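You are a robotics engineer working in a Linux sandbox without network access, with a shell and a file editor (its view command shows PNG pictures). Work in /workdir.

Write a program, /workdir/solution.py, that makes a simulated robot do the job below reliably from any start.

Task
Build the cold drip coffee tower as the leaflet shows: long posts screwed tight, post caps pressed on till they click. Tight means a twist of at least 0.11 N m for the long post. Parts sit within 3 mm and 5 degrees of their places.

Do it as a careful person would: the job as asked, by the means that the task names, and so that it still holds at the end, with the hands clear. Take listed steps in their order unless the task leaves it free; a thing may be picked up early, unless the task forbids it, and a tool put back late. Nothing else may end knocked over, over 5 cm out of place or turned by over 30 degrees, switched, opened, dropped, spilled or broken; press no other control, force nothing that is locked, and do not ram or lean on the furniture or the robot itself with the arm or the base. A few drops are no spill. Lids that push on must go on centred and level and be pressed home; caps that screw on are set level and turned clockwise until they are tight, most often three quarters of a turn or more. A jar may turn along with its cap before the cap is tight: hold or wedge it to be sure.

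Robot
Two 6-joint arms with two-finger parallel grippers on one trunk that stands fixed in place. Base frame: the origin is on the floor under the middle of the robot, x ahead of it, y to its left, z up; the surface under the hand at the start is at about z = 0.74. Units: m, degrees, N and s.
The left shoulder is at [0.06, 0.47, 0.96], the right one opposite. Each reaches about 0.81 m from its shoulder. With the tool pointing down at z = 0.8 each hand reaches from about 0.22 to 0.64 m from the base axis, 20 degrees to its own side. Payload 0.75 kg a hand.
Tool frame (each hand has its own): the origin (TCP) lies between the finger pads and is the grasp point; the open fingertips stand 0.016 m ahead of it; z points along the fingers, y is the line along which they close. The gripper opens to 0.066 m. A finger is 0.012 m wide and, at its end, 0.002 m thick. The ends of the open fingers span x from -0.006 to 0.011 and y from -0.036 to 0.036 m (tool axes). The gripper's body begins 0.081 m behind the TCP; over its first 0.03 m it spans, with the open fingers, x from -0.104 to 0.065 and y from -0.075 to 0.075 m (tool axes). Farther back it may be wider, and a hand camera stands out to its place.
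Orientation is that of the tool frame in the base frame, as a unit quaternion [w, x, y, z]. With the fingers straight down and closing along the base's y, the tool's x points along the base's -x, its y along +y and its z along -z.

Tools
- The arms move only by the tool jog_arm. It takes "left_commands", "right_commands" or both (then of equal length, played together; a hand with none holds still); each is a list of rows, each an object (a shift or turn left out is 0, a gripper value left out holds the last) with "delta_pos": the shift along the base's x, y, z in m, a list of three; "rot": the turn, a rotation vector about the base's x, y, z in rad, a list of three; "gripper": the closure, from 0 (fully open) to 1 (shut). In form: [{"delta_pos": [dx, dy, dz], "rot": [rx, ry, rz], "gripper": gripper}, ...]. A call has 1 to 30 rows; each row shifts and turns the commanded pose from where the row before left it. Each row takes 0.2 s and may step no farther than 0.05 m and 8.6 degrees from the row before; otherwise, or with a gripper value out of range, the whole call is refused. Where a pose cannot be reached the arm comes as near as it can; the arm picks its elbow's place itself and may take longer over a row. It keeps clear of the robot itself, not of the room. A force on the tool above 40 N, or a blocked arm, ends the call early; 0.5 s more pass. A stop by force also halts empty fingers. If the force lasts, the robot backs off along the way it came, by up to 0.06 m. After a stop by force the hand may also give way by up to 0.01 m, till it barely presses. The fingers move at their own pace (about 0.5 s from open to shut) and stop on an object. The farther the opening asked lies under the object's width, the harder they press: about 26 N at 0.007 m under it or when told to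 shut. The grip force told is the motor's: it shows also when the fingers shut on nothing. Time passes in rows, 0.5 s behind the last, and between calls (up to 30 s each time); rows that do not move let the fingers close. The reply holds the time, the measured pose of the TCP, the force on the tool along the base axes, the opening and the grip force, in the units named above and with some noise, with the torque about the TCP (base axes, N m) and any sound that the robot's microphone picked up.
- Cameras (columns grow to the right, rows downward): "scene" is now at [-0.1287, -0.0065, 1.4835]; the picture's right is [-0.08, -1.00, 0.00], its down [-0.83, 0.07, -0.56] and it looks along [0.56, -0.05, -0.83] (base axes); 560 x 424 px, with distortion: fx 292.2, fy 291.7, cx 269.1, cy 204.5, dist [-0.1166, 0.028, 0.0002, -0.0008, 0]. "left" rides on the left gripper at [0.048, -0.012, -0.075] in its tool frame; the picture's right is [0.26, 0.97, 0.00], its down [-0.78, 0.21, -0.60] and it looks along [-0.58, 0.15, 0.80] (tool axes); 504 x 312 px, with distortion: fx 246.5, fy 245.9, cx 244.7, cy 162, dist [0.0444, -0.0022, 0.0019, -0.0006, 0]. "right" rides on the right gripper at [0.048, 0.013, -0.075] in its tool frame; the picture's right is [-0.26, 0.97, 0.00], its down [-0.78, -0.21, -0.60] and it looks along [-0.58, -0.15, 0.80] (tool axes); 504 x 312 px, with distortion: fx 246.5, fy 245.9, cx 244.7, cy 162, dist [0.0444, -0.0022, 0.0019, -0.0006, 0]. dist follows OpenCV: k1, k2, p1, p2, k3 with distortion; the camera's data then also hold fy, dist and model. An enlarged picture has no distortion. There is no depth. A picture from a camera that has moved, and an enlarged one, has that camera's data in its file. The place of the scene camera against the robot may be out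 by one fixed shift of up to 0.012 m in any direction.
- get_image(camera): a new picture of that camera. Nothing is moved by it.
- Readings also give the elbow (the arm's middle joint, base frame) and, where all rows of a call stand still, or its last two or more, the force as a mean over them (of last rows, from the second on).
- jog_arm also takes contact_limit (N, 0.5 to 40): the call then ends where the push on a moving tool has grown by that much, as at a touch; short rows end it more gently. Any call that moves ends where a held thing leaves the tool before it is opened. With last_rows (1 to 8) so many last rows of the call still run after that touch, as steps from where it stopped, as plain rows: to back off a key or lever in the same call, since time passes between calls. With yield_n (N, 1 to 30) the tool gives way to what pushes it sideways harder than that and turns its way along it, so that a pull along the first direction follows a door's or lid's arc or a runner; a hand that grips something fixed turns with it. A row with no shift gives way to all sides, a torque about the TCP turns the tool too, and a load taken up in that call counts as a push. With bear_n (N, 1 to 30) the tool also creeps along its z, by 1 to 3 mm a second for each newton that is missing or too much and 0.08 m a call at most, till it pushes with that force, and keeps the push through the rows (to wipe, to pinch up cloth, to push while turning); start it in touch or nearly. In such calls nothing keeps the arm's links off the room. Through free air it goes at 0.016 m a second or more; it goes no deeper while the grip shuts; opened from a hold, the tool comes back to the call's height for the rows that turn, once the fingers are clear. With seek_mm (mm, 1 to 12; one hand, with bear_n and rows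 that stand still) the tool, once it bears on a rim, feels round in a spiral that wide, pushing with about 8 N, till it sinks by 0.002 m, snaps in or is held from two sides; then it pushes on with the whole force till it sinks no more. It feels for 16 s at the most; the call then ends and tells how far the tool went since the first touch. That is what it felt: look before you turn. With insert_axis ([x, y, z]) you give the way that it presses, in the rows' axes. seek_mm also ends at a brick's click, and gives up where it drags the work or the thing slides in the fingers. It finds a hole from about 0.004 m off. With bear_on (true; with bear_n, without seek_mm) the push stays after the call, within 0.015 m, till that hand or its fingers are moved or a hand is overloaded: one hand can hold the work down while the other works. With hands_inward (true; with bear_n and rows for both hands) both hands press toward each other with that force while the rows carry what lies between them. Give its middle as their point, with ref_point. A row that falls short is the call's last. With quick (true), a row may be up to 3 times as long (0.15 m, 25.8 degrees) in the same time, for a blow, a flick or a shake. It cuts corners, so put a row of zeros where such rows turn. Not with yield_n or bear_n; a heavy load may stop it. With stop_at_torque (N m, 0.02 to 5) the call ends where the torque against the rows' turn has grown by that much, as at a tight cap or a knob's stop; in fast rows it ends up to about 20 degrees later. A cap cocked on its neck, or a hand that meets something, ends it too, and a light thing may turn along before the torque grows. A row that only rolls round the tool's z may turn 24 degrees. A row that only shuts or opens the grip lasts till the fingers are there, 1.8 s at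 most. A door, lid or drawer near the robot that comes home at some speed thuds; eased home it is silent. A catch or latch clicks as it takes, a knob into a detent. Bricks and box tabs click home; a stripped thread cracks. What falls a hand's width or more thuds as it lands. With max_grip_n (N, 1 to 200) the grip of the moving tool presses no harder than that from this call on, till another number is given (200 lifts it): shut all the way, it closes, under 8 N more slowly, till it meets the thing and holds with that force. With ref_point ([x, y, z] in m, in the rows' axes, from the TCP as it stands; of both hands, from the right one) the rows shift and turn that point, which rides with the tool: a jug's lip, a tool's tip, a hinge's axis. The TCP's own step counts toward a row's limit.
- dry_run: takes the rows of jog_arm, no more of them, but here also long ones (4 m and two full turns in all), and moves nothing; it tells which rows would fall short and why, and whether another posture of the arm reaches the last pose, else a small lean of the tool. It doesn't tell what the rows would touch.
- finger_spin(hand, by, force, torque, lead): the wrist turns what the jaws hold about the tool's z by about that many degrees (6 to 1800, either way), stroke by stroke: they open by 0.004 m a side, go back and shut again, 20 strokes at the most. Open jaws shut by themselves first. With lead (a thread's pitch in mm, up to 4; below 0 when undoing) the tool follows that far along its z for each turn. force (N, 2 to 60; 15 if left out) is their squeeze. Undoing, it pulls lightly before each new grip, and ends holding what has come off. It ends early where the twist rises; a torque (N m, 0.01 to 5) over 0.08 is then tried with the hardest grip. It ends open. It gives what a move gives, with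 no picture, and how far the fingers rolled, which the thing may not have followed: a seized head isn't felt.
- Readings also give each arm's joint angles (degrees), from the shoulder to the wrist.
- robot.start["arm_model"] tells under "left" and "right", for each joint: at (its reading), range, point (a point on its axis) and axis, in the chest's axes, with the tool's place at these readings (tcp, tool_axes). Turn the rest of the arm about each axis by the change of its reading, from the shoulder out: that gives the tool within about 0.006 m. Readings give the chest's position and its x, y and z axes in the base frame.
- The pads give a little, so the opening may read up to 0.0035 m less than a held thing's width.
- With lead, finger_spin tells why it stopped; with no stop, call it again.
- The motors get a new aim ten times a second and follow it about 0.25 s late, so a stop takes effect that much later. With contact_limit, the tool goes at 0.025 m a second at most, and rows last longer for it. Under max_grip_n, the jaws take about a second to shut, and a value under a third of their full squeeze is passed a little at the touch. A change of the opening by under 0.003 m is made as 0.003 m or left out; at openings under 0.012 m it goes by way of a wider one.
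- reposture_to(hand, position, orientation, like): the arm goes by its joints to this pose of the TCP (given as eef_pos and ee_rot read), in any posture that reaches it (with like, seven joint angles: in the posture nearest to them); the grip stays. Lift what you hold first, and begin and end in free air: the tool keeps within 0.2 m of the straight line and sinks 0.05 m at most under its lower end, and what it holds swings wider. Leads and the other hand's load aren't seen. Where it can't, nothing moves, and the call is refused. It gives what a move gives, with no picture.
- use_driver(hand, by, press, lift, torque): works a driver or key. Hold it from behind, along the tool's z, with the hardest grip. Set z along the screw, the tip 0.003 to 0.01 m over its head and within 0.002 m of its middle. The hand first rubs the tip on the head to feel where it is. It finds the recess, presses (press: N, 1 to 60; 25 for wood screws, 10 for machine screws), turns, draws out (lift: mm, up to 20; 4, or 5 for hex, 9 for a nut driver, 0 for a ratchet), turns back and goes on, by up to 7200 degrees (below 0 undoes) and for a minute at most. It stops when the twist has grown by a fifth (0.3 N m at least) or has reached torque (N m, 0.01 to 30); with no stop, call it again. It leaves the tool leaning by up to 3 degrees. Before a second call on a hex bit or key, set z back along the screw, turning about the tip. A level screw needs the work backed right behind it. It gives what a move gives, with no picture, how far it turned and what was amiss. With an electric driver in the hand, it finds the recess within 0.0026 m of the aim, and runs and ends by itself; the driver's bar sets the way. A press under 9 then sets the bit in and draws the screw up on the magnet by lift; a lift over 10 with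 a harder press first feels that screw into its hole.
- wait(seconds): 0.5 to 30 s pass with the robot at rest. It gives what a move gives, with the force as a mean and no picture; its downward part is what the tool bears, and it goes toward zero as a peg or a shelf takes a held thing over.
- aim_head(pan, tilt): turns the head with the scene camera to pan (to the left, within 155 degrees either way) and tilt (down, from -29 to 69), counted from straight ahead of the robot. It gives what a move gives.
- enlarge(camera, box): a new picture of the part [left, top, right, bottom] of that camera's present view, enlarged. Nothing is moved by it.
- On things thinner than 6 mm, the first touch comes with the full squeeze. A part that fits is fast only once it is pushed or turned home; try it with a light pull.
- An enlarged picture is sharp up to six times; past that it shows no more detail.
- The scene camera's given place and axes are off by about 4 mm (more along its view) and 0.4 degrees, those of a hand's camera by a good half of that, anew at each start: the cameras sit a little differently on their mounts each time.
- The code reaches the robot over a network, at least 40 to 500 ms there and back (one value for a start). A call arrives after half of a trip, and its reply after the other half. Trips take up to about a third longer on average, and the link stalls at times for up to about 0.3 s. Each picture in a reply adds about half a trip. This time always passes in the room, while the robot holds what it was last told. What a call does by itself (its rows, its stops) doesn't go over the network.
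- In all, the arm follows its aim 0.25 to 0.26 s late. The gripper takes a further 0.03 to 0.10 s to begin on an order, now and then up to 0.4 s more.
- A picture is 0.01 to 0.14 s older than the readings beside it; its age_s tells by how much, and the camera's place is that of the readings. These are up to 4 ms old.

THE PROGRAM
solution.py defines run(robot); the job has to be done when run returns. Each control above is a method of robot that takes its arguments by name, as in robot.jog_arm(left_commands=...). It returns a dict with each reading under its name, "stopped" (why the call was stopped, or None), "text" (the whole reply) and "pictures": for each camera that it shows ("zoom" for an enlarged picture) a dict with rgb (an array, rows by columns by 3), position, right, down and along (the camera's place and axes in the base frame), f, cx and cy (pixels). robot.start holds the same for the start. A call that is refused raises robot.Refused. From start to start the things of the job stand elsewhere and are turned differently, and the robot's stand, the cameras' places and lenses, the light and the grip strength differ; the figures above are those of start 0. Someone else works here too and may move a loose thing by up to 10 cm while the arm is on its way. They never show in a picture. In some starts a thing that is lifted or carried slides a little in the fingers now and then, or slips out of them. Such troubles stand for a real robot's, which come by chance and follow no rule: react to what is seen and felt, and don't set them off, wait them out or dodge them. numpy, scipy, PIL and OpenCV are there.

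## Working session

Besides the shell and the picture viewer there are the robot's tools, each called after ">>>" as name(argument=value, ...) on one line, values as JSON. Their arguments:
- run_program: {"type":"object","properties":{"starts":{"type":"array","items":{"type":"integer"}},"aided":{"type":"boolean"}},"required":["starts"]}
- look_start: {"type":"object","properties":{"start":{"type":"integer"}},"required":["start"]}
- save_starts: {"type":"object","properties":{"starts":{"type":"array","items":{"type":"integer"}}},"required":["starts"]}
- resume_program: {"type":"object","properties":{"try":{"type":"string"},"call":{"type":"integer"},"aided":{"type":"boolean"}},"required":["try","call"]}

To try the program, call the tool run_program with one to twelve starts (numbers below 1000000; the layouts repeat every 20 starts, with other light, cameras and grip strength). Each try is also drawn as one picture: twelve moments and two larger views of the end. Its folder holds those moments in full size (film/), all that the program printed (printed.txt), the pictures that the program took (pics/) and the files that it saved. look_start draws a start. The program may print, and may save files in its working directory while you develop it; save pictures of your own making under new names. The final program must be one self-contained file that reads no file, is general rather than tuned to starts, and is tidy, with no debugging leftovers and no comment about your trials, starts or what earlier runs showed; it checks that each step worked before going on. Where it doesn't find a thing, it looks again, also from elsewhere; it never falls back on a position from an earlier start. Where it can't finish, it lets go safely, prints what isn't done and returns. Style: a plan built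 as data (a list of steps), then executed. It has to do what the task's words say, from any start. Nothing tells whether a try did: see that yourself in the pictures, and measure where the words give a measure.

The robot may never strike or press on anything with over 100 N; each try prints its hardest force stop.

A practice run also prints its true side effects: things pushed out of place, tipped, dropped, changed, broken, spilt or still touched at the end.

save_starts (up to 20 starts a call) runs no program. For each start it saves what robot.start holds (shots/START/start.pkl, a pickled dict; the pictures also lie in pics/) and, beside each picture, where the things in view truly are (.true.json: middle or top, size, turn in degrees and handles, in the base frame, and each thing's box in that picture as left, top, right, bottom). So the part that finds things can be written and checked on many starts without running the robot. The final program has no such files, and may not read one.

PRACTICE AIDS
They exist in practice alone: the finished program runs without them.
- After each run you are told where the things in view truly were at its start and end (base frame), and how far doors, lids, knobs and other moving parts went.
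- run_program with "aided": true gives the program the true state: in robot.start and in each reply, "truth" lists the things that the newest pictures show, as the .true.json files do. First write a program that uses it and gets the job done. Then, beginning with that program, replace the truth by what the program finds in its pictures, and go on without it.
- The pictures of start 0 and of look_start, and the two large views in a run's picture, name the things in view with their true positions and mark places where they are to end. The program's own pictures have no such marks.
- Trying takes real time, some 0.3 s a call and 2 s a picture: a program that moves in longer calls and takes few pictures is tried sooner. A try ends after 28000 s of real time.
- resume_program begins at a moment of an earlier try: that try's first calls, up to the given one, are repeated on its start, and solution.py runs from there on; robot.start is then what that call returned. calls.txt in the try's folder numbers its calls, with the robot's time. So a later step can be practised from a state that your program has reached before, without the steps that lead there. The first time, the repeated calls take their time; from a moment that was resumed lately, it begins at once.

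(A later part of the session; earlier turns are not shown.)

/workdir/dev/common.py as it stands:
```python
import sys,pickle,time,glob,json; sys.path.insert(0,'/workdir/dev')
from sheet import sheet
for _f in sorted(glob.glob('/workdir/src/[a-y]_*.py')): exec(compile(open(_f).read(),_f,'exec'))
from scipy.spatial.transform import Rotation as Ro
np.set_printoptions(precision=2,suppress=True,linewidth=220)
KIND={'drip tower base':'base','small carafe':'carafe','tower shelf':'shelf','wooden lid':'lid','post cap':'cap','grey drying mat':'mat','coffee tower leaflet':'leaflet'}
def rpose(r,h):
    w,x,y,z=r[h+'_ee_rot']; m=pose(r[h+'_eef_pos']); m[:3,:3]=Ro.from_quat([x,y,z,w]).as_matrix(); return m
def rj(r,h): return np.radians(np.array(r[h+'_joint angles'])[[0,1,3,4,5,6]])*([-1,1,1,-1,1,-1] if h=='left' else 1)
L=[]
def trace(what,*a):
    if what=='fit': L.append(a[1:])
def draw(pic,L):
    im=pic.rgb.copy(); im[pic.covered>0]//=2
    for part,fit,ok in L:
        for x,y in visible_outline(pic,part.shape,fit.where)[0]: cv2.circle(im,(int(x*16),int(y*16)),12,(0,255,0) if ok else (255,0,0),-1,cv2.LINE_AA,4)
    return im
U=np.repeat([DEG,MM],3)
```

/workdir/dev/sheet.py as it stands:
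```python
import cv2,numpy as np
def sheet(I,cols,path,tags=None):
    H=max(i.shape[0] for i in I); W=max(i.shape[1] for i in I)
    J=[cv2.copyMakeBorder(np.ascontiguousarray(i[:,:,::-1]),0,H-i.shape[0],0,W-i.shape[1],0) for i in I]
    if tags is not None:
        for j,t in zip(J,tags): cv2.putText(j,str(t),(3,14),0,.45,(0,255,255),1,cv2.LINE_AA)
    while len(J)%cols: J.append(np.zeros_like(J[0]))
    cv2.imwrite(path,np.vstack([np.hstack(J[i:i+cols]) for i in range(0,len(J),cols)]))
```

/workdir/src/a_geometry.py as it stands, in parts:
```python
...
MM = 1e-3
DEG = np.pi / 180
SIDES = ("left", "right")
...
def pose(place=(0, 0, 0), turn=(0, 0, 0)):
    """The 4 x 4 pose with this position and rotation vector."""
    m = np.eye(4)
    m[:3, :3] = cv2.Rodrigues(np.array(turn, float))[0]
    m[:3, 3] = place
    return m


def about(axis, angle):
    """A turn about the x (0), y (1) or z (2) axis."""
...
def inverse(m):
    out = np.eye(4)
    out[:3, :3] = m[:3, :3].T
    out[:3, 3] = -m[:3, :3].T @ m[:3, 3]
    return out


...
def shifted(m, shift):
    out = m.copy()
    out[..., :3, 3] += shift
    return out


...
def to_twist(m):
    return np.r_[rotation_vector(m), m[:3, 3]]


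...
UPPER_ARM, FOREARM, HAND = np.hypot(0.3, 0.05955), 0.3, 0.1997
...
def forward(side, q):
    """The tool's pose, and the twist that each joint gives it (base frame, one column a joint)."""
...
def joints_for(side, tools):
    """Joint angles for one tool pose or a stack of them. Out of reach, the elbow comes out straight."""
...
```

```bash
cd /workdir; cut -c1-420 runs/009_start0/log.txt; echo; tail -32 runs/009_start2/log.txt | cut -c1-420
```

```text
[1 3]   move left 10 q [  0 -20 101   0 100   0] dq [ 0.21 -0.15 -0.32 -0.35  0.58  0.03] dp [-1.6 -0.3  2.3] lag [ 1 -1  1  0  1  1] F [9 0 5] 
[2 8]   move right 16 q [  0 -20  99   1 101   0] dq [-0.48  0.2  -1.62  0.82  1.42  0.01] dp [-0.2  0.7  7.5] lag [-1 -1  1  0  1 -1] F [8 2 5] 
[3 8] seeded 14
[4 8] look scene 1621 *base:0.92/260/1.2 waterc:0.95/57/0.9 cap:0.93/80/1.4 cap:0.83/35/1.0
[5 8] look scene 1683 base:0.91/77/0.6 shelf:1.00/44/1.0 *longpo:0.93/98/1.1 longpo:0.95/98/1.1 filter:0.86/124/0.6
[6 8] look scene 1612 *shelf:1.00/236/1.1 longpo:1.00/17/1.0 filter:0.90/145/0.4 stemfi:0.87/80/1.0
[7 8] look scene 1500 *shelf:1.00/224/0.4 shortp:1.00/14/0.5 lid:0.77/143/0.7
[8 8] look scene 1692 base:0.92/88/0.8 *shortp:0.95/80/1.0 shortp:0.93/97/1.0 waterc:0.91/163/1.7
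[9 8] look scene 1705 base:0.96/24/0.9 *carafe:0.92/141/1.5 filter:0.87/141/0.8 stemfi:0.86/170/3.3 cap:0.95/82/2.0
[10 18]   move left 18 q [-53  34  64   0  73   0] dq [ 0.33  0.23  1.03 -0.28 -0.59  0.45] dp [ 0.4  3.1 -7.7] lag [-1  1 -1  1 -1 -1] F [-10  15  -3] 
[11 18] look left 327 *base:0.94/207/1.0 cap:0.91/81/2.2
[12 20]   move left 5 q [-53  13 106   0  33  -1] dq [ 0.15  0.09  0.08 -0.01 -0.18  0.15] dp [ 1.   0.7 -1. ] lag [-1 -1  1  1 -1 -1] F [  9 -11  -2] 
[13 20] look left 372 *base:0.90/223/1.1 !waterc:0.52/39/0.9 cap:0.86/72/2.3
[14 25]   move left 12 q [-51  28  72  -3  67  73] dq [ 0.28  0.7  -1.49 -1.95  1.9   1.02] dp [-2.9 -2.3  1. ] lag [ 1  1 -1 -1  1  1] F [-5  6  1] 
[15 25] look left 331 *base:0.96/149/1.7 cap:0.93/81/2.3
[16 30]   move left 15 q [-50  18  96  -4  40 166] dq [ 0.68  0.91 -1.34 -2.49  1.96  2.73] dp [ 0.7 -0.2 -2.5] lag [-1 -1  1  1 -1  1] F [ 10 -12  -1] 
[17 30] look left 327 *base:0.97/186/1.6 longpo:1.00/14/2.2 waterc:0.93/88/2.8 carafe:1.00/17/0.5 cap:0.99/81/2.6
[19 39]   move left 33 q [-54  32  65  -1  72 -71] dq [ 0.73  1.88 -3.93 -1.19  4.74  1.03] dp [2.3 1.9 1.9] lag [-1  1 -1  1  1 -1] F [-8 11 -2] 
[20 39] look left 320 *base:0.90/213/0.9 filter:1.00/21/1.6 cap:1.00/20/1.9
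[21 44]   move left 12 q [-54  15  88  -2  90   0] dq [ 0.54  0.94 -1.88 -1.33  2.06  0.31] dp [ 0.3 -2.2  3.5] lag [-1 -1  1  1  1  1] F [  9 -11  -1] 
[22 44] look left 494 *carafe:0.99/98/1.7 filter:0.80/150/0.6 cap:0.97/81/1.2
[22 44] left [-0.53 -0.4   0.2   0.11 -1.86 -0.29 -0.62 -0.27 -0.01  1.4 ] cam [ 0.26 -0.02 -0.07  1.14  2.12  3.5 ] +- [0.08 0.18 0.24 0.39 0.66 0.91]
[22 44] right [0. 0. 0. 0. 0. 0. 0. 0. 0. 0.] cam [0. 0. 0. 0. 0. 0.] +- [0.3 0.3 0.3 2.  2.  2. ]
[22 44] scene [-0.33 -0.25  0.   -2.87 -3.27  8.4 ] table [ 0.02  0.15  0.    0.   -0.    0.67]
[22 44] pick long post left 0.0 0.0028928462408183264
[23 47]   move left 8 q [-30  29  79  -1  74  31] dq [ 0.13 -0.31  0.72 -0.72 -0.09  0.54] dp [-3.3  0.4 -0.9] lag [ 1  1 -1  1 -1  1] F [-11   6   0] 
[25 49] look left 483 longpo:0.96/26/2.1 *longpo:0.97/96/0.7
[26 51]   move left 3 q [-30  31  81  -1  70  31] dq [ 0.3  -0.47  0.67 -0.29 -0.59  0.69] dp [0.  1.8 0.7] lag [-1  1  1  1 -1 -1] F [ 3 -2  5] 
[27 54]   move left 6 q [-31  37  83   0  62  30] dq [-0.03  0.14 -0.29  0.18  0.22 -0.17] dp [ 0.7 -0.1  0.1] lag [-1  1  1  1 -1 -1] F [1 1 3] 
[28 54] look left 265 longpo:1.00/18/0.8 *longpo:0.93/96/0.8
[29 56]   move left 1 q [-31  37  84   0  62  30] dq [-0.1  -0.05  0.03  0.16  0.06 -0.28] dp [-0.4 -0.2  0.3] lag [-1  1  1 -1 -1  1] F [ 2 -1  4] 
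[30 57] gap 0.0187 26.6
[31 57] look left 250 *longpo:0.95/44/0.5
[31 57] in hand [-0.47  0.12 -0.1   0.02 -0.83  0.16]
[32 60]   move left 4 q [-31  35  82   0  66  30] dq [ 0.02  0.68  0.19 -0.13 -0.07 -0.03] dp [-2.1  1.  -6.5] lag [-1 -1 -1 -1  1  1] F [ 1  0 -8] 
[33 60] look left 250 !*longpo:0.54/50/1.2
[34 60] look scene 1668 base:1.00/16/0.6 shelf:0.99/101/1.1 longpo:0.96/98/0.8 filter:0.91/80/0.6 *longpo:0.72/21/2.0
[34 60] in hand [-0.71  0.87 -0.1   0.93 -0.91 -0.12] long post true [0.471, 0.221, 0.816] tilt 1 yaw -94.0 est-true [ 3.9 -0.5 12.4] tilt 1.3
[35 66]   move left 15 q [-49  47  53   2  84 -33] dq [-0.58  1.14 -2.73  1.68  2.03 -0.52] dp [ 2.5 -2.2  3.2] lag [-1  1  1  1 -1 -1] F [ 2 -2  4] 
[36 66] look left 250 *base:0.90/125/1.3 longpo:0.98/49/2.4 *longpo:0.66/49/1.4
[37 66] look scene 1426 *base:0.92/256/0.7 longpo:1.00/26/1.2 shortp:0.94/50/2.3 waterc:0.92/112/0.7 cap:0.92/81/1.2 *longpo:0.69/20/0.3
[37 66] off [ 2.32  0.59 -0.35  2.68  3.11 37.14] long post true [0.423, 0.061, 0.85] tilt 3 yaw -50.0 est-true [ 2.8 -1.7 13.3] tilt 2.4 base true [0.418, -0.008, 0.765] tilt 0 yaw -91.0 est-true [ 3.3 -0.8 -0.4] tilt 0.1
[38 69]   move left 4 q [-48  46  58  -1  79 -32] dq [-0.16  0.11  0.43  0.24 -0.26 -0.48] dp [-1.4  0.6 -3.2] lag [ 1 -1  1 -1 -1  1] F [ 15 -17  -1] 
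[39 69] look left 250 *base:0.94/65/3.3 longpo:0.96/27/2.8 *longpo:0.61/50/2.4
[40 69] look scene 1536 *base:0.90/229/0.9 shortp:1.00/15/1.5 waterc:0.92/87/1.2 cap:0.93/81/1.2 *longpo:0.67/20/1.1
[40 69] off [ 0.11  0.09  0.23 -1.14 -0.47 18.67]
[41 72]   move left 2 q [-48  46  58  -1  79 -32] dq [-0.02 -0.27  0.16 -0.14  0.15 -0.09] dp [-1.   0.1  1.8] lag [ 1  1 -1 -1 -1  1] F [-10  11   0] 
[42 74]   move left 1 q [-48  46  57  -1  79 -32] dq [ 0.   -0.12 -0.12 -0.21  0.37  0.29] dp [-0.8 -0.1  1.8] lag [ 1  1 -1  1 -1  1] F [-14  15   1] 
[43 75]   move left 1 q [-48  46  57  -1  79 -32] dq [-0.01 -0.16 -0.04 -0.13  0.24  0.26] dp [-0.6 -0.1  1.8] lag [ 1  1  1  1 -1 -1] F [-8  9  8] 
[44 76]   move left 1 q [-48  46  57  -1  79 -32] dq [ 0.02 -0.15 -0.07 -0.13  0.26  0.28] dp [-0.4  0.   1.8] lag [ 1  1  1  1 -1 -1] F [-8  6  9] 
[45 78]   move left 1 q [-48  46  57  -1  79 -32] dq [-0.05 -0.18  0.13  0.08 -0.17 -0.29] dp [ 0.1 -0.4  1.1] lag [ 1  1  1  1 -1 -1] F [ 2 -4 15] 
[45 78] off [ 0.07 -0.23  0.22  0.6  -0.15 18.12]
[46 80]   move left 3 q [-48  46  58  -1  78 -32] dq [ 0.02 -0.6   0.21 -0.02 -0.07  0.04] dp [ 0.4 -0.2  4.6] lag [ 1  1  1 -1 -1  1] F [-9  8 16] 
[46 80] z 0.013 off [-0.03 -0.46 -0.01  0.9   0.1  17.63]
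[47 82]   move left 4 q [-48  46  58  -1  78 -32] dq [ 0.05 -0.82  0.21  0.05 -0.1   0.06] dp [ 1.1 -0.3  6.7] lag [ 1  1  1 -1 -1  1] F [-3  2 18] 
[47 82] z 0.01 off [ 0.02 -0.71 -0.02  1.78  0.6  16.77]
[48 84]   move left 5 q [-48  46  58  -1  78 -32] dq [ 0.07 -0.9   0.05  0.03 -0.02 -0.04] dp [ 1.7 -0.7  8.3] lag [ 1  1  1 -1 -1  1] F [-4  2 18] 
[48 84] z 0.007 off [-0.   -0.87  0.11  2.66  0.73 15.41]
[49 86]   move left 6 q [-48  46  58  -1  77 -32] dq [ 0.16 -0.86 -0.    0.   -0.33  0.05] dp [ 3.1 -1.2  8.1] lag [-1  1  1 -1 -1  1] F [ 0  1 18] 
[49 86] z 0.004 off [-0.04 -1.19  0.11  4.35  1.35 12.25]
[50 89]   move left 7 q [-48  46  59  -1  76 -32] dq [ 0.2  -1.17  0.23 -0.03 -0.57  0.1 ] dp [ 3.6 -1.3  9.9] lag [-1  1  1 -1 -1  1] F [-1  1 19] 
[50 89] z 0 off [-0.08 -1.51  0.1   5.14  1.59 10.07]
[51 92]   move left 8 q [-48  46  59  -1  75 -32] dq [ 0.26 -1.49  0.5   0.02 -0.93  0.04] dp [ 4.6 -1.2 11.6] lag [-1  1  1 -1 -1 -1] F [-4  4 18] 
[51 92] z -0.004 off [-0.05 -1.93  0.22  6.29  2.36  7.84]
[52 92] look left 250 *base:0.94/59/1.1 longpo:1.00/27/1.9 *longpo:0.86/53/5.2
[53 92] look scene 1597 *base:0.88/214/2.6 waterc:0.90/76/1.2 cap:0.92/80/1.4 *longpo:0.70/22/2.9
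[53 92] off [ 0.83 -0.83 -0.11  1.55  1.62  4.98] long post true [0.419, 0.062, 0.832] tilt 0 yaw -50.0 est-true [ 4.8 -1.1 -0.9] tilt 1.0 base true [0.418, -0.008, 0.765] tilt 0 yaw -91.0 est-true [ 3.6 -1.  -0.4] tilt 0.2
[55 153] CALL finger_spin {'hand': 'left', 'by': 360, 'force': 20, 'torque': 0.16, 'lead': 1.5} fingers rolled: 360.0 | strokes: 5
[55 153] hand [ -2.88   0.23 179.9    4.82  -2.15   0.64] 0.066
[56 153] look left 255 *base:0.95/106/0.6 *longpo:0.68/84/3.8 carafe:0.86/52/2.7 cap:0.98/80/2.4
[57 153] look scene 1619 *base:0.91/203/1.0 waterc:0.91/73/1.0 cap:0.94/59/0.9
[57 153] off [  -0.13    0.14 -179.98    0.09   -0.19    0.44] long post true [0.42, 0.061, 0.831] tilt 0 yaw -48.0 est-true [ 4.  -1.1 -4.2] tilt 0.2 base true [0.419, -0.009, 0.765] tilt 0 yaw -91.0 est-true [ 3.3 -0.7 -0.3] tilt 0.2
[58 178] CALL finger_spin {'hand': 'left', 'by': 360, 'force': 20, 'torque': 0.16, 'lead': 1.5} fingers rolled: 3.0 | strokes: 3 | stopped: the arm has no room for the strokes
[58 178] hand [ -2.53   1.36 177.95   2.79  -2.06  -0.61] 0.0187
[59 178] look left 250 *base:1.00/49/0.9 longpo:0.95/20/0.7 *longpo:0.86/37/1.2
[60 178] look scene 1619 *base:0.88/210/0.9 *longpo:1.00/21/1.0 waterc:0.91/73/1.2 cap:0.94/59/1.3
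[60 178] off [   0.69    0.54 -179.97    0.15    0.44    2.64] long post true [0.42, 0.061, 0.831] tilt 0 yaw -51.0 est-true [ 3.3 -1.1 -2.1] tilt 0.4 base true [0.419, -0.009, 0.765] tilt 0 yaw -91.0 est-true [ 2.9 -1.3 -0.3] tilt 0.2
[61 210] CALL finger_spin {'hand': 'left', 'by': 360, 'force': 20, 'torque': 0.16, 'lead': 1.5} fingers rolled: 37.0 | strokes: 4 | stopped: the arm has no room for the strokes
[61 210] hand [ -2.32   1.46 157.58   4.18  -1.56  -1.36] 0.0187
[62 210] look left 250 *base:1.00/61/0.7 *longpo:0.72/39/1.2
[63 210] look scene 1597 *base:0.89/205/0.5 *longpo:0.72/19/0.8 waterc:0.92/73/0.8 cap:0.93/71/1.1
[63 210] off [   0.82    1.7  -179.96    1.34    1.95    2.96] long post true [0.419, 0.062, 0.831] tilt 0 yaw -89.0 est-true [ 5.4 -0.7 -1.8] tilt 1.1 base true [0.419, -0.008, 0.765] tilt 0 yaw -91.0 est-true [ 3.  -0.6 -0.3] tilt 0.2
[64 236] CALL finger_spin {'hand': 'left', 'by': 360, 'force': 20, 'torque': 0.16, 'lead': 1.5} fingers rolled: 41.0 | strokes: 3 | stopped: the arm has no room for the strokes
[64 236] hand [ -2.49   1.58 166.35   2.15  -1.36  -3.44] 0.0187
[65 236] look left 250 *base:1.00/54/0.5 longpo:0.91/23/0.7 *longpo:0.69/38/0.4
[66 236] look scene 1597 *base:0.87/209/0.9 *longpo:0.82/20/1.4 waterc:0.90/73/0.9 cap:0.94/78/1.1
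[66 236] off [   1.14    1.86 -179.96    1.54    2.11    2.62] long post true [0.419, 0.063, 0.831] tilt 0 yaw -128.0 est-true [ 5.1 -1.2 -2.1] tilt 1.2 base true [0.419, -0.007, 0.765] tilt 0 yaw -90.0 est-true [ 3.  -1.1 -0.3] tilt 0.2
[67 263] CALL finger_spin {'hand': 'left', 'by': 360, 'force': 20, 'torque': 0.16, 'lead': 1.5} fingers rolled: 64.0 | strokes: 3 | stopped: the arm has no room for the strokes
[67 263] hand [ -2.33   1.78 155.94   2.08  -0.98  -5.72] 0.0187
[68 263] look left 254 *base:1.00/74/1.0 *longpo:0.75/39/0.3
[69 263] look scene 1597 *base:0.92/206/0.7 *longpo:0.84/20/0.5 waterc:0.91/73/0.8 cap:0.96/78/1.1
[69 263] off [   0.84    2.14 -179.96    1.54    2.25    2.46] long post true [0.419, 0.064, 0.831] tilt 0 yaw 169.0 est-true [ 4.9 -0.9 -2.3] tilt 1.3 base true [0.419, -0.006, 0.765] tilt 0 yaw -90.0 est-true [ 3.3 -0.8 -0.3] tilt 0.2
[69 263] end real 420 cpu 3

[51 70] z 0 off [ 0.01 -1.82 -0.07  6.42 -1.19 12.82]
[52 73]   move left 9 q [-43  50  52   0  78 -32] dq [ 0.03 -2.11  0.85 -0.19 -0.87  0.13] dp [ 2.4 -2.8 16.1] lag [ 1  1  1  1 -1  1] F [ 10 -10  12] 
[52 73] z -0.004 off [-0.19 -2.11 -0.07  5.91 -0.53 12.36]
[53 73] look left 250 *base:0.89/85/0.6 longpo:0.84/38/1.2 filter:0.76/78/0.6 stemfi:0.84/25/0.5 cap:0.93/15/1.2 *longpo:0.75/42/2.4
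[54 73] look scene 1629 *base:0.87/220/1.4 waterc:0.90/102/0.6 carafe:0.94/26/0.3 filter:0.99/61/1.7 lid:0.81/21/0.3 *longpo:0.93/17/2.1
[54 73] off [-1.14 -1.97 -0.16  5.45 -0.6  10.72] long post true [0.465, 0.082, 0.841] tilt 0 yaw -45.0 est-true [ 2.8 -0.7 -4.5] tilt 2.1 base true [0.464, 0.016, 0.765] tilt 0 yaw -89.0 est-true [ 2.3 -2.6 -0.8] tilt 0.2
[56 92] CALL finger_spin {'hand': 'left', 'by': 360, 'force': 20, 'torque': 0.16, 'lead': 1.5} fingers rolled: 89.0 | strokes: 2 | stopped: the grip shut on nothing
[56 92] hand [ -0.35  -3.99 127.5    4.78  -1.67  -4.69] 0.0
[57 92] look left 250 *base:0.96/78/1.0 !*longpo:0.44/22/1.2 shortp:0.66/37/0.7 filter:0.97/29/1.8
[58 92] look scene 1711 *base:0.86/201/0.3 !*longpo:0.44/24/1.6 waterc:0.93/102/1.0 carafe:0.93/26/0.5 filter:0.97/38/1.1
[58 92] off [   0.76   -0.2  -127.57   -0.18   -4.89    4.83] long post true [0.427, 0.025, 0.78] tilt 90 yaw 150.0 est-true [34.3 54.9 50.3] tilt 0.5 base true [0.464, 0.016, 0.765] tilt 0 yaw -89.0 est-true [ 2.6 -2.9 -1.2] tilt 0.2
[59 95] CALL finger_spin {'hand': 'left', 'by': 360, 'force': 20, 'torque': 0.16, 'lead': 1.5} fingers rolled: 0.0 | strokes: 0 | stopped: the jaws are shut, and hold nothing
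[59 95] hand [-1.53 -1.72 97.37  2.85 -5.29 -4.74] 0.0
[60 95] look left 250 *base:0.97/78/0.7 !*longpo:0.59/19/1.7 shortp:0.71/35/0.5 filter:0.97/29/0.8
[61 95] look scene 1711 *base:0.84/200/0.3 !*longpo:0.37/23/1.3 waterc:0.92/102/0.9 carafe:0.94/26/0.3 filter:0.95/38/1.0
[61 95] off [   0.79   -0.23 -127.58   -0.22   -4.91    4.8 ] long post true [0.427, 0.025, 0.78] tilt 90 yaw 150.0 est-true [34.3 54.8 50.1] tilt 0.5 base true [0.464, 0.016, 0.765] tilt 0 yaw -89.0 est-true [ 2.7 -2.9 -1.4] tilt 0.2
[62 98] CALL finger_spin {'hand': 'left', 'by': 360, 'force': 20, 'torque': 0.16, 'lead': 1.5} fingers rolled: 0.0 | strokes: 0 | stopped: the jaws are shut, and hold nothing
[62 98] hand [-1.54 -1.75 97.38  3.14 -5.24 -4.69] 0.0
[63 98] look left 250 *base:0.97/78/0.8 !*longpo:0.58/19/2.4 shortp:0.71/34/0.6 filter:0.97/29/0.9
[64 98] look scene 1711 *base:0.83/200/0.3 !*longpo:0.43/23/1.1 waterc:0.91/102/0.7 carafe:0.93/26/0.3 filter:0.95/38/0.9
[64 98] off [   0.82   -0.26 -127.58   -0.25   -4.89    4.77] long post true [0.427, 0.025, 0.78] tilt 90 yaw 150.0 est-true [34.3 54.8 50. ] tilt 0.5 base true [0.464, 0.016, 0.765] tilt 0 yaw -89.0 est-true [ 2.7 -3.  -1.5] tilt 0.2
[65 100] CALL finger_spin {'hand': 'left', 'by': 360, 'force': 20, 'torque': 0.16, 'lead': 1.5} fingers rolled: 0.0 | strokes: 0 | stopped: the jaws are shut, and hold nothing
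[65 100] hand [-1.54 -1.77 97.38  3.32 -5.18 -4.52] 0.0
[66 100] look left 250 *base:0.99/78/0.8 shortp:0.71/34/0.4 filter:0.97/29/0.8
[67 100] look scene 1711 *base:0.82/201/0.3 !*longpo:0.35/23/0.9 waterc:0.92/102/0.7 carafe:0.94/26/0.3 filter:1.00/38/1.0
[67 100] off [   0.84   -0.27 -127.58   -0.25   -4.88    4.74] long post true [0.427, 0.025, 0.78] tilt 90 yaw 150.0 est-true [34.4 54.8 49.9] tilt 0.5 base true [0.464, 0.016, 0.765] tilt 0 yaw -89.0 est-true [ 2.7 -3.  -1.6] tilt 0.2
[68 103] CALL finger_spin {'hand': 'left', 'by': 360, 'force': 20, 'torque': 0.16, 'lead': 1.5} fingers rolled: 0.0 | strokes: 0 | stopped: the jaws are shut, and hold nothing
[68 103] hand [-1.51 -1.67 97.48  3.38 -5.09 -4.43] 0.0
[69 103] look left 250 *base:0.98/78/0.8 !*longpo:0.63/17/3.7 shortp:0.68/34/0.4 filter:0.97/29/0.9
[70 103] look scene 1711 *base:0.84/200/0.3 !*longpo:0.36/23/0.8 waterc:0.90/102/0.7 carafe:0.96/26/0.3 filter:0.95/38/0.9
[70 103] off [   0.86   -0.28 -127.59   -0.27   -4.87    4.72] long post true [0.427, 0.025, 0.78] tilt 90 yaw 150.0 est-true [34.4 54.8 49.8] tilt 0.5 base true [0.464, 0.016, 0.765] tilt 0 yaw -89.0 est-true [ 2.8 -3.  -1.7] tilt 0.2
[70 103] end real 153 cpu 4
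```

```bash
cd /workdir; cat > dev/ov.py <<'E'
import sys,cv2; sys.path.insert(0,'/workdir/dev')
from sheet import sheet
import glob
run=sys.argv[1]; I=[];T=[]
for a in sys.argv[2:]:
    if a[0]=='r': f=glob.glob(f'/workdir/runs/{run}/pics/{int(a[1:]):03d}_*.png')[0]
    else: f=f'/workdir/runs/{run}/ov/{int(a):03d}.jpg'
    I.append(cv2.imread(f)[:,:,::-1]); T.append(a)
sheet(I,3 if len(I)!=4 else 2,'/workdir/pics/a.png',T)
E
python3 dev/ov.py 009_start0 28 31 33 34 36 37 52 53 56; grep -n "in hand\|gap" runs/009_start2/log.txt | cut -c1-250; head -5 runs/009_start0/calls.txt | cut -c1-300; python3 -c "
import pickle
d=pickle.load(open('runs/009_start0/rec.pkl','rb'))
print(d['calls'][57][2]['text'][:1500])"
```

```text
33:[31 47] gap 0.0184 32.8
35:[32 47] in hand [-0.45 -0.04 -0.04 -0.16 -0.45  1.2 ]
39:[35 49] in hand [-0.42  0.5  -0.03 -0.24 -0.31  1.16] long post true [0.508, 0.248, 0.831] tilt 1 yaw -89.0 est-true [ 2.5 -2.4 -1.6] tilt 0.9
1 3.0 s jog_arm
2 7.5 s jog_arm
3 7.9 s enlarge
4 8.6 s enlarge
5 9.4 s enlarge
time_s: 177.5
left_eef_pos: [0.4196, 0.0677, 0.8347]
left_ee_rot: [-0.006, 0.928, -0.373, 0.001]
left_wrist_force: [5.2, -4.2, 0.5]
left_torque: [0.19, 0.18, 0.06]
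left_finger_gap: 0.0187
left_grasp_force: 18.2
left_joint angles: [48.4, 45.4, 0.0, 62.8, -0.7, 72.0, -175.2]
left_elbow: [0.2289, 0.2791, 1.1282]
right_eef_pos: [0.307, -0.4697, 1.1177]
right_ee_rot: [0.0, 0.003, 1.0, 0.008]
right_wrist_force: [1.3, -0.2, -0.2]
right_torque: [-0.01, -0.02, -0.01]
right_finger_gap: 0.066
right_grasp_force: 0.1
right_joint angles: [-0.6, -20.2, 0.0, 99.6, 0.9, 100.7, -0.1]
right_elbow: [0.0119, -0.4692, 1.262]
chest position: [-0.0001, 0.0001, 0.9601]
chest axes: [[1.0, 0.0, 0.0], [0.0, 1.0, 0.0], [0.0, 0.0, 1.0]]
head pan, tilt: [-4.8, 55.9]
fingers rolled: 3.0
strokes: 3
stopped: the arm has no room for the strokes
```

View /workdir/pics/a.png

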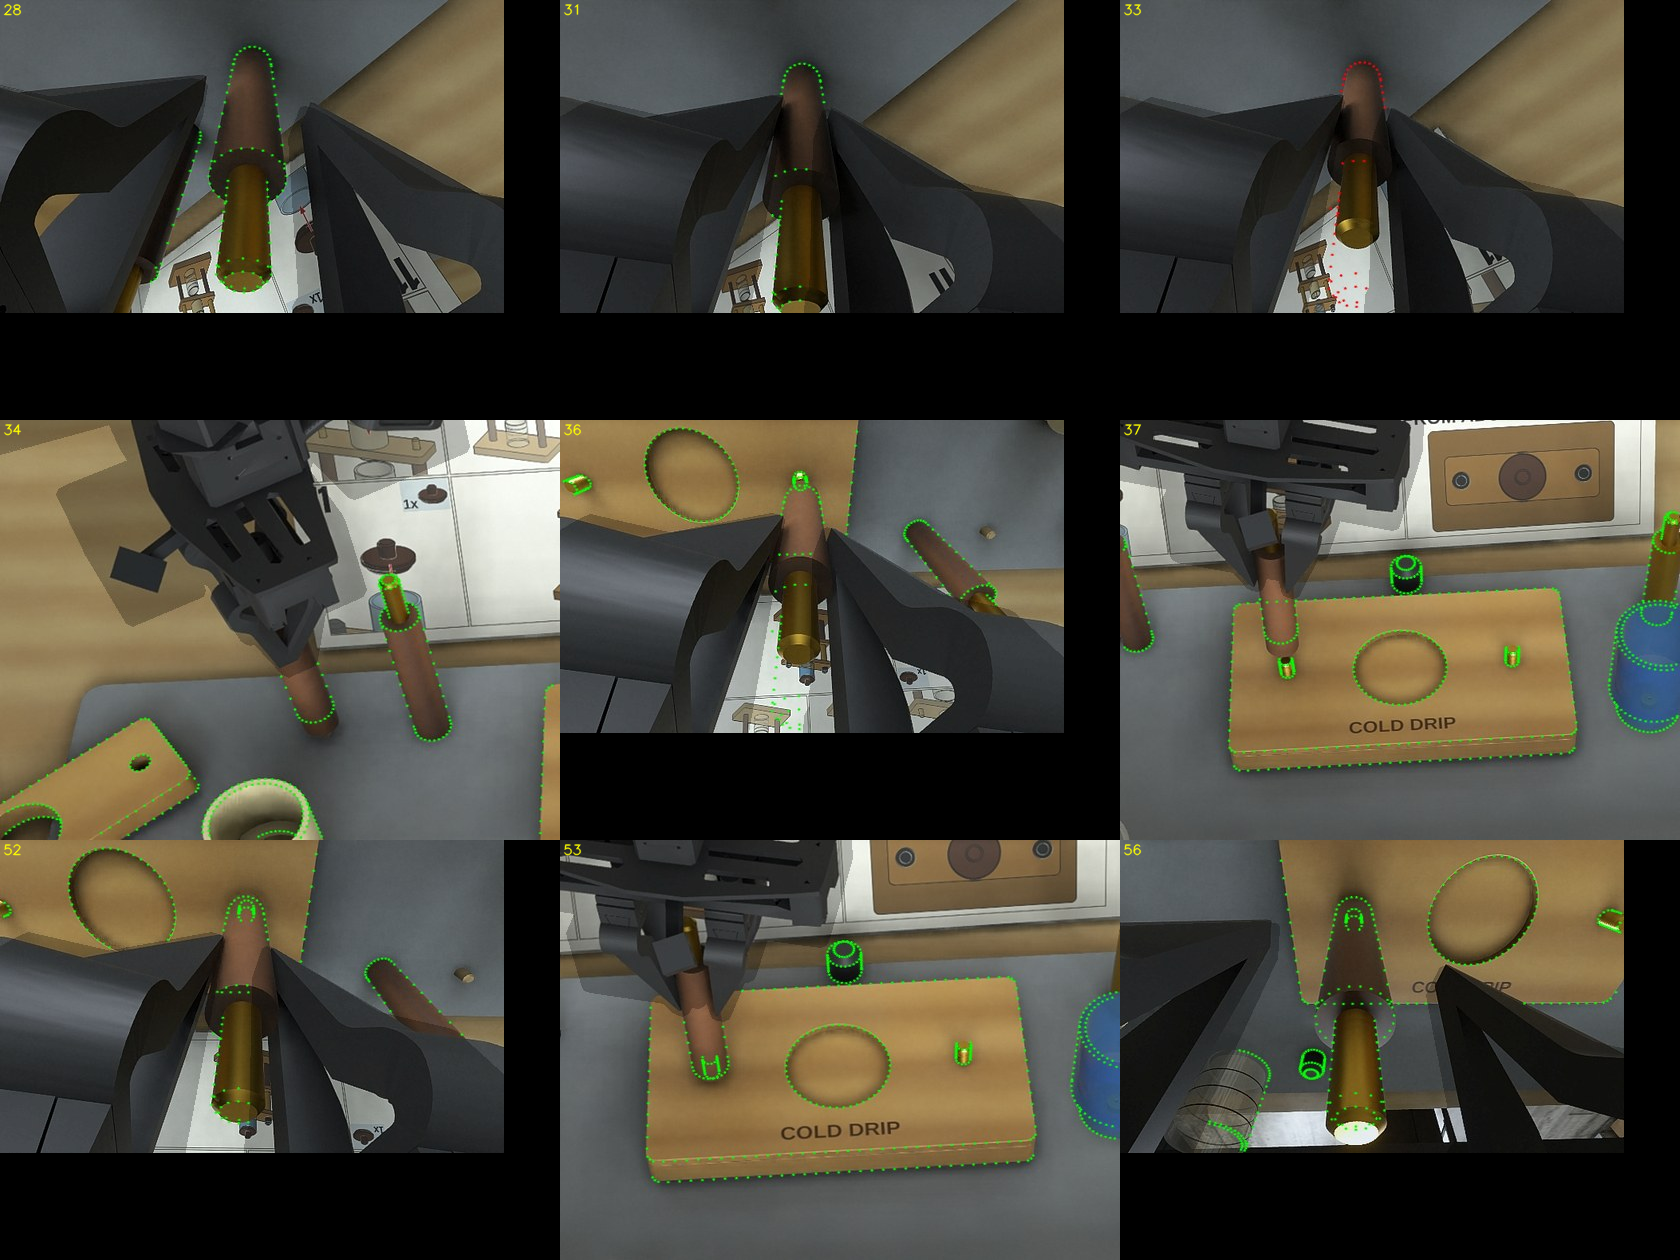

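```bash
cd /workdir; cat > dev/lagfit.py <<'E'
exec(open('/workdir/dev/common.py').read())
from scipy.optimize import least_squares
def load(run,side,upto=1e9):
    d=pickle.load(open(f'runs/{run}/rec.pkl','rb')); st=pickle.load(open(f'shots/{run.split("start")[1]}/start.pkl','rb'))
    R=np.eye(3); p=np.zeros(3); out=[]
    for i,(n,k,r) in enumerate(d['calls']):
        if i>=upto or n=='finger_spin' or r.get('stopped'): break
        if n=='jog_arm' and side+'_commands' in k:
            for row in k[side+'_commands']: R=pose(turn=row['rot'])[:3,:3]@R; p=p+row['delta_pos']
            out.append((i+1,R.copy(),p.copy(),rpose(r,side),r[side+'_wrist_force']))
    return rpose(st,side),out
for run in sys.argv[1:]:
    S,O=load(run,'left',45)
    for mode in(0,1):
      print(run,mode,to_twist(S@about(1,np.pi))/U)
      for i,R,p,M,F in O:
        C=np.eye(4); C[:3,:3]=R@(S[:3,:3] if mode==0 else about(1,np.pi)[:3,:3]); C[:3,3]=S[:3,3]+p
        q=joints_for('left',M); E=inverse(M)@C
        print(i,np.round(q/DEG),(joints_for('left',C)-q)/DEG,'tool',to_twist(E)/U,np.round(F))
E
python3 dev/lagfit.py 009_start0
```

```text
009_start0 0 [   0.57    0.69   -0.11  353.    223.9  1078.5 ]
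1 [  0. -20. 101.  -0. 100.   0.] [-0.14 -0.37  0.68  0.35 -0.38 -0.  ] tool [-0.34 -0.07  0.07  1.41  0.62  1.9 ] [9. 0. 5.]
10 [-53.  34.  64.  -0.  73.  -0.] [-0.36  0.44 -1.18  0.82 -0.07 -0.44] tool [-0.72 -0.82  0.16 -5.29 -0.82 -1.84] [-10.  15.  -3.]
12 [-53.  13. 106.   0.  33.  -1.] [-0.62 -0.87 -0.23  1.59  0.   -1.63] tool [-0.55 -1.13  0.24 -5.9  -2.27 -6.93] [  9. -11.  -2.]
14 [-51.  28.  72.  -3.  67.  73.] [-0.22 -0.32  0.23  1.14 -1.36 -0.7 ] tool [-1.67  0.52 -0.03  0.24  4.38 -1.78] [-5.  6.  1.]
16 [-50.  18.  96.  -4.  40. 166.] [ 0.32 -1.76  1.53 -1.2  -2.68  1.4 ] tool [-1.29  2.7   0.18  5.72  1.28 -8.83] [ 10. -12.  -1.]
18 [-54.  32.  66.  -1.  71. -63.] [-0.06  0.41 -1.27 -0.5   0.63 -0.06] tool [ 0.43  0.33 -0.14  0.47 -4.18 -2.52] [-9. 14. -3.]
19 [-54.  32.  65.  -1.  72. -71.] [ 0.06  0.35 -1.1  -0.72  0.4   0.41] tool [ 0.56  0.53  0.15  0.64 -3.96 -2.31] [-8. 11. -2.]
21 [-54.  15.  88.  -2.  90.   0.] [-0.39 -0.91  0.36  0.6   0.02 -0.01] tool [-0.69 -0.51  0.39  2.93 -0.63 -3.82] [  9. -11.  -1.]
23 [-30.  29.  79.  -1.  74.  31.] [-0.21  0.22 -0.52  1.05 -0.78 -0.42] tool [-1.42 -0.42  0.09 -3.55  4.08 -0.86] [-11.   6.   0.]
24 [-30.  29.  79.  -1.  73.  31.] [-0.21  0.21 -0.5   0.93 -0.45 -0.39] tool [-1.15 -0.18  0.09 -2.66  3.1  -0.78] [-12.   8.  -1.]
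26 [-30.  31.  81.  -1.  70.  31.] [-0.66  0.65 -0.42  1.36 -0.2  -1.23] tool [-1.1   0.68 -0.09 -2.3   0.19  3.44] [ 3. -2.  5.]
27 [-31.  37.  83.  -0.  62.  30.] [-0.62  0.43 -0.03  1.26 -0.42 -1.22] tool [-0.99  0.53 -0.01 -1.3  -0.82  3.46] [1. 1. 3.]
29 [-31.  37.  84.  -0.  62.  30.] [-0.53  0.47 -0.05  0.74 -0.48 -0.91] tool [-0.61  0.27 -0.03 -1.84 -1.41  3.76] [ 2. -1.  4.]
30 [-31.  37.  84.  -0.  62.  30.] [-0.5   0.42 -0.01  0.74 -0.47 -0.88] tool [-0.61  0.27 -0.03 -1.57 -1.27  3.46] [ 2. -0.  7.]
32 [-31.  35.  82.  -0.  66.  30.] [-0.55 -1.19 -1.02  0.85 -0.01 -0.8 ] tool [ -1.78  -1.55   0.09  -7.63   2.07 -15.12] [ 1. -0. -8.]
35 [-49.  47.  53.   2.  84. -33.] [-0.03  0.62 -0.92  0.28  0.66 -0.16] tool [-0.44  0.16 -0.11 -1.    0.1   1.18] [ 2. -2.  4.]
38 [-48.  46.  58.  -1.  79. -32.] [ 0.26 -0.59 -1.22 -0.32  0.86  0.32] tool [  0.79  -0.63   0.02  -3.3   -0.63 -11.99] [ 15. -17.  -1.]
41 [-48.  46.  58.  -1.  79. -32.] [ 0.28  0.7  -2.08 -0.18  0.7   0.41] tool [ 0.53 -0.47  0.11 -5.94 -1.41 -4.09] [-10.  11.  -0.]
42 [-48.  46.  57.  -1.  79. -32.] [ 0.28  0.82 -1.95  0.38  0.33  0.13] tool [ 0.12 -0.87 -0.06 -7.44 -0.04 -2.35] [-14.  15.   1.]
43 [-48.  46.  57.  -1.  79. -32.] [ 0.28  0.95 -1.15  0.52  0.08 -0.19] tool [-0.35 -0.37 -0.37 -5.36  1.95  3.1 ] [-8.  9.  8.]
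44 [-48.  46.  57.  -1.  79. -32.] [ 0.27  1.1  -1.08  0.65 -0.18 -0.47] tool [-0.44 -0.47 -0.62 -5.85  2.03  4.86] [-8.  6.  9.]
45 [-48.  46.  57.  -1.  79. -32.] [ 0.32  1.28 -1.21  0.57 -0.01 -0.18] tool [-0.5  -0.24 -0.39 -5.69  2.33  5.99] [ 2. -4. 15.]
009_start0 1 [   0.57    0.69   -0.11  353.    223.9  1078.5 ]
1 [  0. -20. 101.  -0. 100.   0.] [ 0.33 -0.81  1.05 -0.24 -1.    0.26] tool [ 0.23 -0.76 -0.04  1.41  0.62  1.9 ] [9. 0. 5.]
10 [-53.  34.  64.  -0.  73.  -0.] [-0.14 -0.11 -0.15  0.18 -1.24 -0.15] tool [-0.14 -1.5   0.05 -5.29 -0.82 -1.84] [-10.  15.  -3.]
12 [-53.  13. 106.   0.  33.  -1.] [-0.32 -1.12  0.38  0.3  -1.08 -0.4 ] tool [ 0.03 -1.82  0.13 -5.9  -2.27 -6.93] [  9. -11.  -2.]
14 [-51.  28.  72.  -3.  67.  73.] [ 0.12 -0.09 -0.19  0.15 -0.82 -0.09] tool [-1.1  -0.17 -0.14  0.24  4.38 -1.78] [-5.  6.  1.]
16 [-50.  18.  96.  -4.  40. 166.] [ 0.16 -1.44  0.74 -0.37 -1.42  0.46] tool [-0.72  2.01  0.06  5.72  1.28 -8.83] [ 10. -12.  -1.]
18 [-54.  32.  66.  -1.  71. -63.] [-0.2  -0.22 -0.09 -0.1  -0.74 -0.43] tool [ 1.   -0.36 -0.26  0.47 -4.18 -2.52] [-9. 14. -3.]
19 [-54.  32.  65.  -1.  72. -71.] [-0.12 -0.25  0.01 -0.21 -0.89 -0.03] tool [ 1.14 -0.16  0.02  0.64 -3.96 -2.31] [-8. 11. -2.]
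21 [-54.  15.  88.  -2.  90.   0.] [-0.12 -1.36  0.93  0.08 -0.77  0.15] tool [-0.11 -1.2   0.28  2.93 -0.63 -3.82] [  9. -11.  -1.]
23 [-30.  29.  79.  -1.  74.  31.] [ 0.14  0.02 -0.18  0.17 -1.22  0.07] tool [-0.85 -1.11 -0.01 -3.55  4.08 -0.86] [-11.   6.   0.]
24 [-30.  29.  79.  -1.  73.  31.] [ 0.13  0.01 -0.15  0.05 -0.89  0.11] tool [-0.57 -0.87 -0.01 -2.66  3.1  -0.78] [-12.   8.  -1.]
26 [-30.  31.  81.  -1.  70.  31.] [-0.31  0.45 -0.07  0.47 -0.65 -0.68] tool [-0.53 -0.01 -0.2  -2.3   0.19  3.44] [ 3. -2.  5.]
27 [-31.  37.  83.  -0.  62.  30.] [-0.28  0.24  0.32  0.32 -0.9  -0.55] tool [-0.42 -0.15 -0.12 -1.3  -0.82  3.46] [1. 1. 3.]
29 [-31.  37.  84.  -0.  62.  30.] [-0.18  0.28  0.3  -0.2  -0.96 -0.22] tool [-0.04 -0.41 -0.14 -1.84 -1.41  3.76] [ 2. -1.  4.]
30 [-31.  37.  84.  -0.  62.  30.] [-0.15  0.23  0.34 -0.2  -0.94 -0.19] tool [-0.04 -0.41 -0.14 -1.57 -1.27  3.46] [ 2. -0.  7.]
32 [-31.  35.  82.  -0.  66.  30.] [-0.2  -1.39 -0.67 -0.07 -0.48 -0.19] tool [ -1.21  -2.24  -0.01  -7.63   2.07 -15.12] [ 1. -0. -8.]
35 [-49.  47.  53.   2.  84. -33.] [ 0.01 -0.25  0.68  0.18 -0.95 -0.25] tool [ 0.14 -0.53 -0.22 -1.    0.1   1.18] [ 2. -2.  4.]
38 [-48.  46.  58.  -1.  79. -32.] [ 0.3  -1.39  0.25 -0.45 -0.7   0.28] tool [  1.37  -1.32  -0.1   -3.3   -0.63 -11.99] [ 15. -17.  -1.]
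41 [-48.  46.  58.  -1.  79. -32.] [ 0.32 -0.1  -0.58 -0.31 -0.87  0.37] tool [ 1.1  -1.15 -0.   -5.94 -1.41 -4.09] [-10.  11.  -0.]
42 [-48.  46.  57.  -1.  79. -32.] [ 0.32  0.01 -0.45  0.25 -1.25  0.09] tool [ 0.69 -1.56 -0.17 -7.44 -0.04 -2.35] [-14.  15.   1.]
43 [-48.  46.  57.  -1.  79. -32.] [ 0.33  0.16  0.33  0.39 -1.49 -0.23] tool [ 0.22 -1.06 -0.48 -5.36  1.95  3.1 ] [-8.  9.  8.]
44 [-48.  46.  57.  -1.  79. -32.] [ 0.31  0.31  0.4   0.53 -1.75 -0.52] tool [ 0.13 -1.16 -0.73 -5.85  2.03  4.86] [-8.  6.  9.]
45 [-48.  46.  57.  -1.  79. -32.] [ 0.36  0.49  0.27  0.46 -1.58 -0.23] tool [ 0.07 -0.93 -0.5  -5.69  2.33  5.99] [ 2. -4. 15.]
```

```bash
cd /workdir; cat > dev/lagfit2.py <<'E'
exec(open('/workdir/dev/common.py').read())
from scipy.optimize import least_squares
D=[]
for run in ['007_start3','007_start6']:
    d=pickle.load(open(f'runs/{run}/data.pkl','rb'))
    for h in SIDES:
        S=rpose(d['start'],h); rows=[]
        for s,C,r in d['log']:
            if s!=h: continue
            C=C.copy(); C[:3,:3]=C[:3,:3]@S[:3,:3].T@about(1,np.pi)[:3,:3]
            rows.append((C,rpose(r,h),np.array(r.get(h+'_mean force') or r[h+'_wrist_force']),np.array(r[h+'_torque'])))
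        D.append((run,h,rows,S,rj(d['start'],h)))
for run,h,rows,S,q0 in D:
    Cs=np.array([r[0] for r in rows]); Q=joints_for(h,np.array([r[1] for r in rows]))
    tau=[];G=[]
    for q,r in zip(Q,rows):
        tool,tw=forward(h,q); W=tool[:3,3]-tool[:3,2]*HAND
        Jv=tw[3:]+np.cross(tw[:3].T,W).T; tau.append(Jv.T@r[2]+tw[:3].T@r[3]); G.append(Jv[2])
    tau=np.array(tau); G=np.array(G)
    def res(x,full=False):
        lag=(joints_for(h,shifted(Cs,x[:3]*MM))-Q)/DEG
        e=lag-x[3:9]-tau*x[9:15]
        return (lag,e) if full else e.ravel()
    x=least_squares(res,np.zeros(15)).x; lag,e=res(x,True)
    print(run,h,'off',x[:3],'bias',x[3:9],'gain',x[9:15],'rms',e.std(0),'lag sd',lag.std(0))
    print('   start lag',(joints_for(h,pose(S[:3,3]+x[:3]*MM)@about(1,np.pi))-q0)/DEG)
    n=len(rows)//3
    for k in range(3): s=slice(k*n+2,(k+1)*n); print('   ',np.round(Q[s].mean(0)/DEG),'band',(np.percentile(lag[s],80,0)-np.percentile(lag[s],20,0))/2,'tau band',(np.percentile(tau[s],80,0)-np.percentile(tau[s],20,0))/2,'mid',(np.percentile(lag[s],80,0)+np.percentile(lag[s],20,0))/2,'taumid',(np.percentile(tau[s],80,0)+np.percentile(tau[s],20,0))/2)
E
python3 dev/lagfit2.py
```

```text
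007_start3 left off [ 3.37  1.86 16.98] bias [ 0.43 -0.63 -1.96  0.16  1.92  0.01] gain [-0.29 -0.29 -0.34 -0.86 -0.53 -1.61] rms [0.26 0.22 0.21 0.19 0.24 0.28] lag sd [0.26 0.41 0.44 0.21 0.28 0.3 ]
   start lag [ 0.43 -0.63 -2.22  0.    1.95  0.13]
    [-26. -14. 125.  -1.  68.  -6.] band [0.15 0.36 0.4  0.21 0.31 0.24] tau band [0.11 1.28 1.17 0.13 0.32 0.07] mid [ 0.52 -0.91 -1.75  0.15  1.91  0.03] taumid [0.02 0.49 0.06 0.01 0.02 0.  ]
    [-38.  -2. 110.  -3.  43.   4.] band [0.17 0.4  0.44 0.18 0.14 0.22] tau band [0.18 1.72 1.17 0.1  0.22 0.06] mid [ 0.41 -0.81 -2.06  0.12  1.69 -0.06] taumid [ 0.06  0.58  0.05 -0.01  0.13 -0.01]
    [ -6. -32. 150.  -1.  61.  -6.] band [0.29 0.28 0.37 0.07 0.2  0.25] tau band [0.14 0.64 1.25 0.09 0.35 0.04] mid [ 0.25 -0.53 -1.98  0.14  2.03 -0.1 ] taumid [-0.01  0.25  0.05  0.04  0.    0.03]
007_start3 right off [-1.05 -0.05  2.04] bias [ 0.15 -0.41  0.35 -0.14 -0.81  0.39] gain [-0.4  -0.4  -0.33 -1.45 -0.67  0.06] rms [0.21 0.23 0.29 0.2  0.37 0.26] lag sd [0.23 0.67 0.51 0.25 0.43 0.26]
   start lag [ 0.14 -0.75  0.58 -0.   -0.73  0.34]
    [37. 25. 85.  1. 70. -3.] band [0.09 0.76 0.55 0.19 0.43 0.12] tau band [0.21 2.16 1.21 0.1  0.32 0.05] mid [ 0.17 -1.05  0.43 -0.22 -0.88  0.43] taumid [-0.02  0.97  0.09  0.01 -0.    0.  ]
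    [ 30.  -7. 116.   9.  43. -15.] band [0.21 0.64 0.44 0.24 0.55 0.22] tau band [0.16 1.54 1.54 0.08 0.35 0.06] mid [ 0.12 -0.47  0.4  -0.14 -1.17  0.34] taumid [ 0.1   0.44  0.19 -0.01  0.01 -0.01]
    [ 19. -30. 120.   0.  90.  19.] band [0.25 0.39 0.45 0.21 0.25 0.27] tau band [0.16 0.86 1.44 0.1  0.37 0.02] mid [ 0.11 -0.46  0.39 -0.1  -0.66  0.36] taumid [ 0.02  0.37  0.12 -0.    0.   -0.01]
007_start6 left off [ 3.46 -0.12 16.33] bias [ 0.23 -0.48 -1.94  0.15  1.72 -0.15] gain [-0.24 -0.24 -0.28 -1.04 -0.61 -1.54] rms [0.2  0.2  0.16 0.17 0.21 0.25] lag sd [0.2  0.36 0.38 0.2  0.26 0.26]
   start lag [ 0.34 -0.29 -2.73  0.    2.03  0.04]
    [-26. -14. 126.  -1.  68.  -6.] band [0.12 0.34 0.32 0.15 0.12 0.17] tau band [0.12 1.26 1.35 0.11 0.29 0.05] mid [ 0.28 -0.62 -2.01  0.15  1.77 -0.11] taumid [ 0.02  0.45  0.06  0.01 -0.    0.  ]
    [-38.  -2. 109.  -3.  43.   4.] band [0.15 0.5  0.46 0.25 0.13 0.27] tau band [0.19 1.74 1.13 0.09 0.17 0.07] mid [ 0.25 -0.76 -1.89  0.18  1.49 -0.17] taumid [ 0.05  0.51 -0.09 -0.    0.11  0.  ]
    [ -7. -32. 150.  -1.  61.  -6.] band [0.26 0.17 0.32 0.13 0.29 0.28] tau band [0.09 0.71 1.44 0.1  0.29 0.05] mid [ 0.13 -0.47 -1.91  0.07  1.74 -0.13] taumid [0.02 0.31 0.16 0.01 0.01 0.02]
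007_start6 right off [-1.41 -0.95  2.62] bias [ 0.06 -0.5   0.3  -0.05 -0.49  0.18] gain [-0.44 -0.32 -0.29 -1.24 -0.53  0.38] rms [0.17 0.16 0.22 0.18 0.19 0.22] lag sd [0.19 0.56 0.43 0.22 0.27 0.22]
   start lag [ 0.02 -0.84  0.64  0.1  -0.6   0.12]
    [ 37.  13. 104.   0.  63.  -3.] band [0.07 0.71 0.43 0.25 0.21 0.09] tau band [0.14 2.17 1.33 0.11 0.37 0.07] mid [ 0.09 -0.81  0.23 -0.07 -0.54  0.22] taumid [0.02 0.85 0.16 0.   0.02 0.01]
    [ 30.  -7. 116.   9.  43. -15.] band [0.18 0.59 0.45 0.14 0.23 0.22] tau band [0.25 1.68 1.45 0.09 0.36 0.06] mid [ 0.14 -0.69  0.22 -0.04 -0.53  0.21] taumid [ 0.07  0.42  0.03 -0.02  0.01 -0.01]
    [ 19. -30. 120.   0.  90.  19.] band [0.17 0.41 0.5  0.21 0.28 0.15] tau band [0.12 1.11 1.37 0.11 0.37 0.01] mid [-0.06 -0.54  0.38  0.03 -0.48  0.07] taumid [ 0.08  0.35  0.14 -0.   -0.01  0.01]
```

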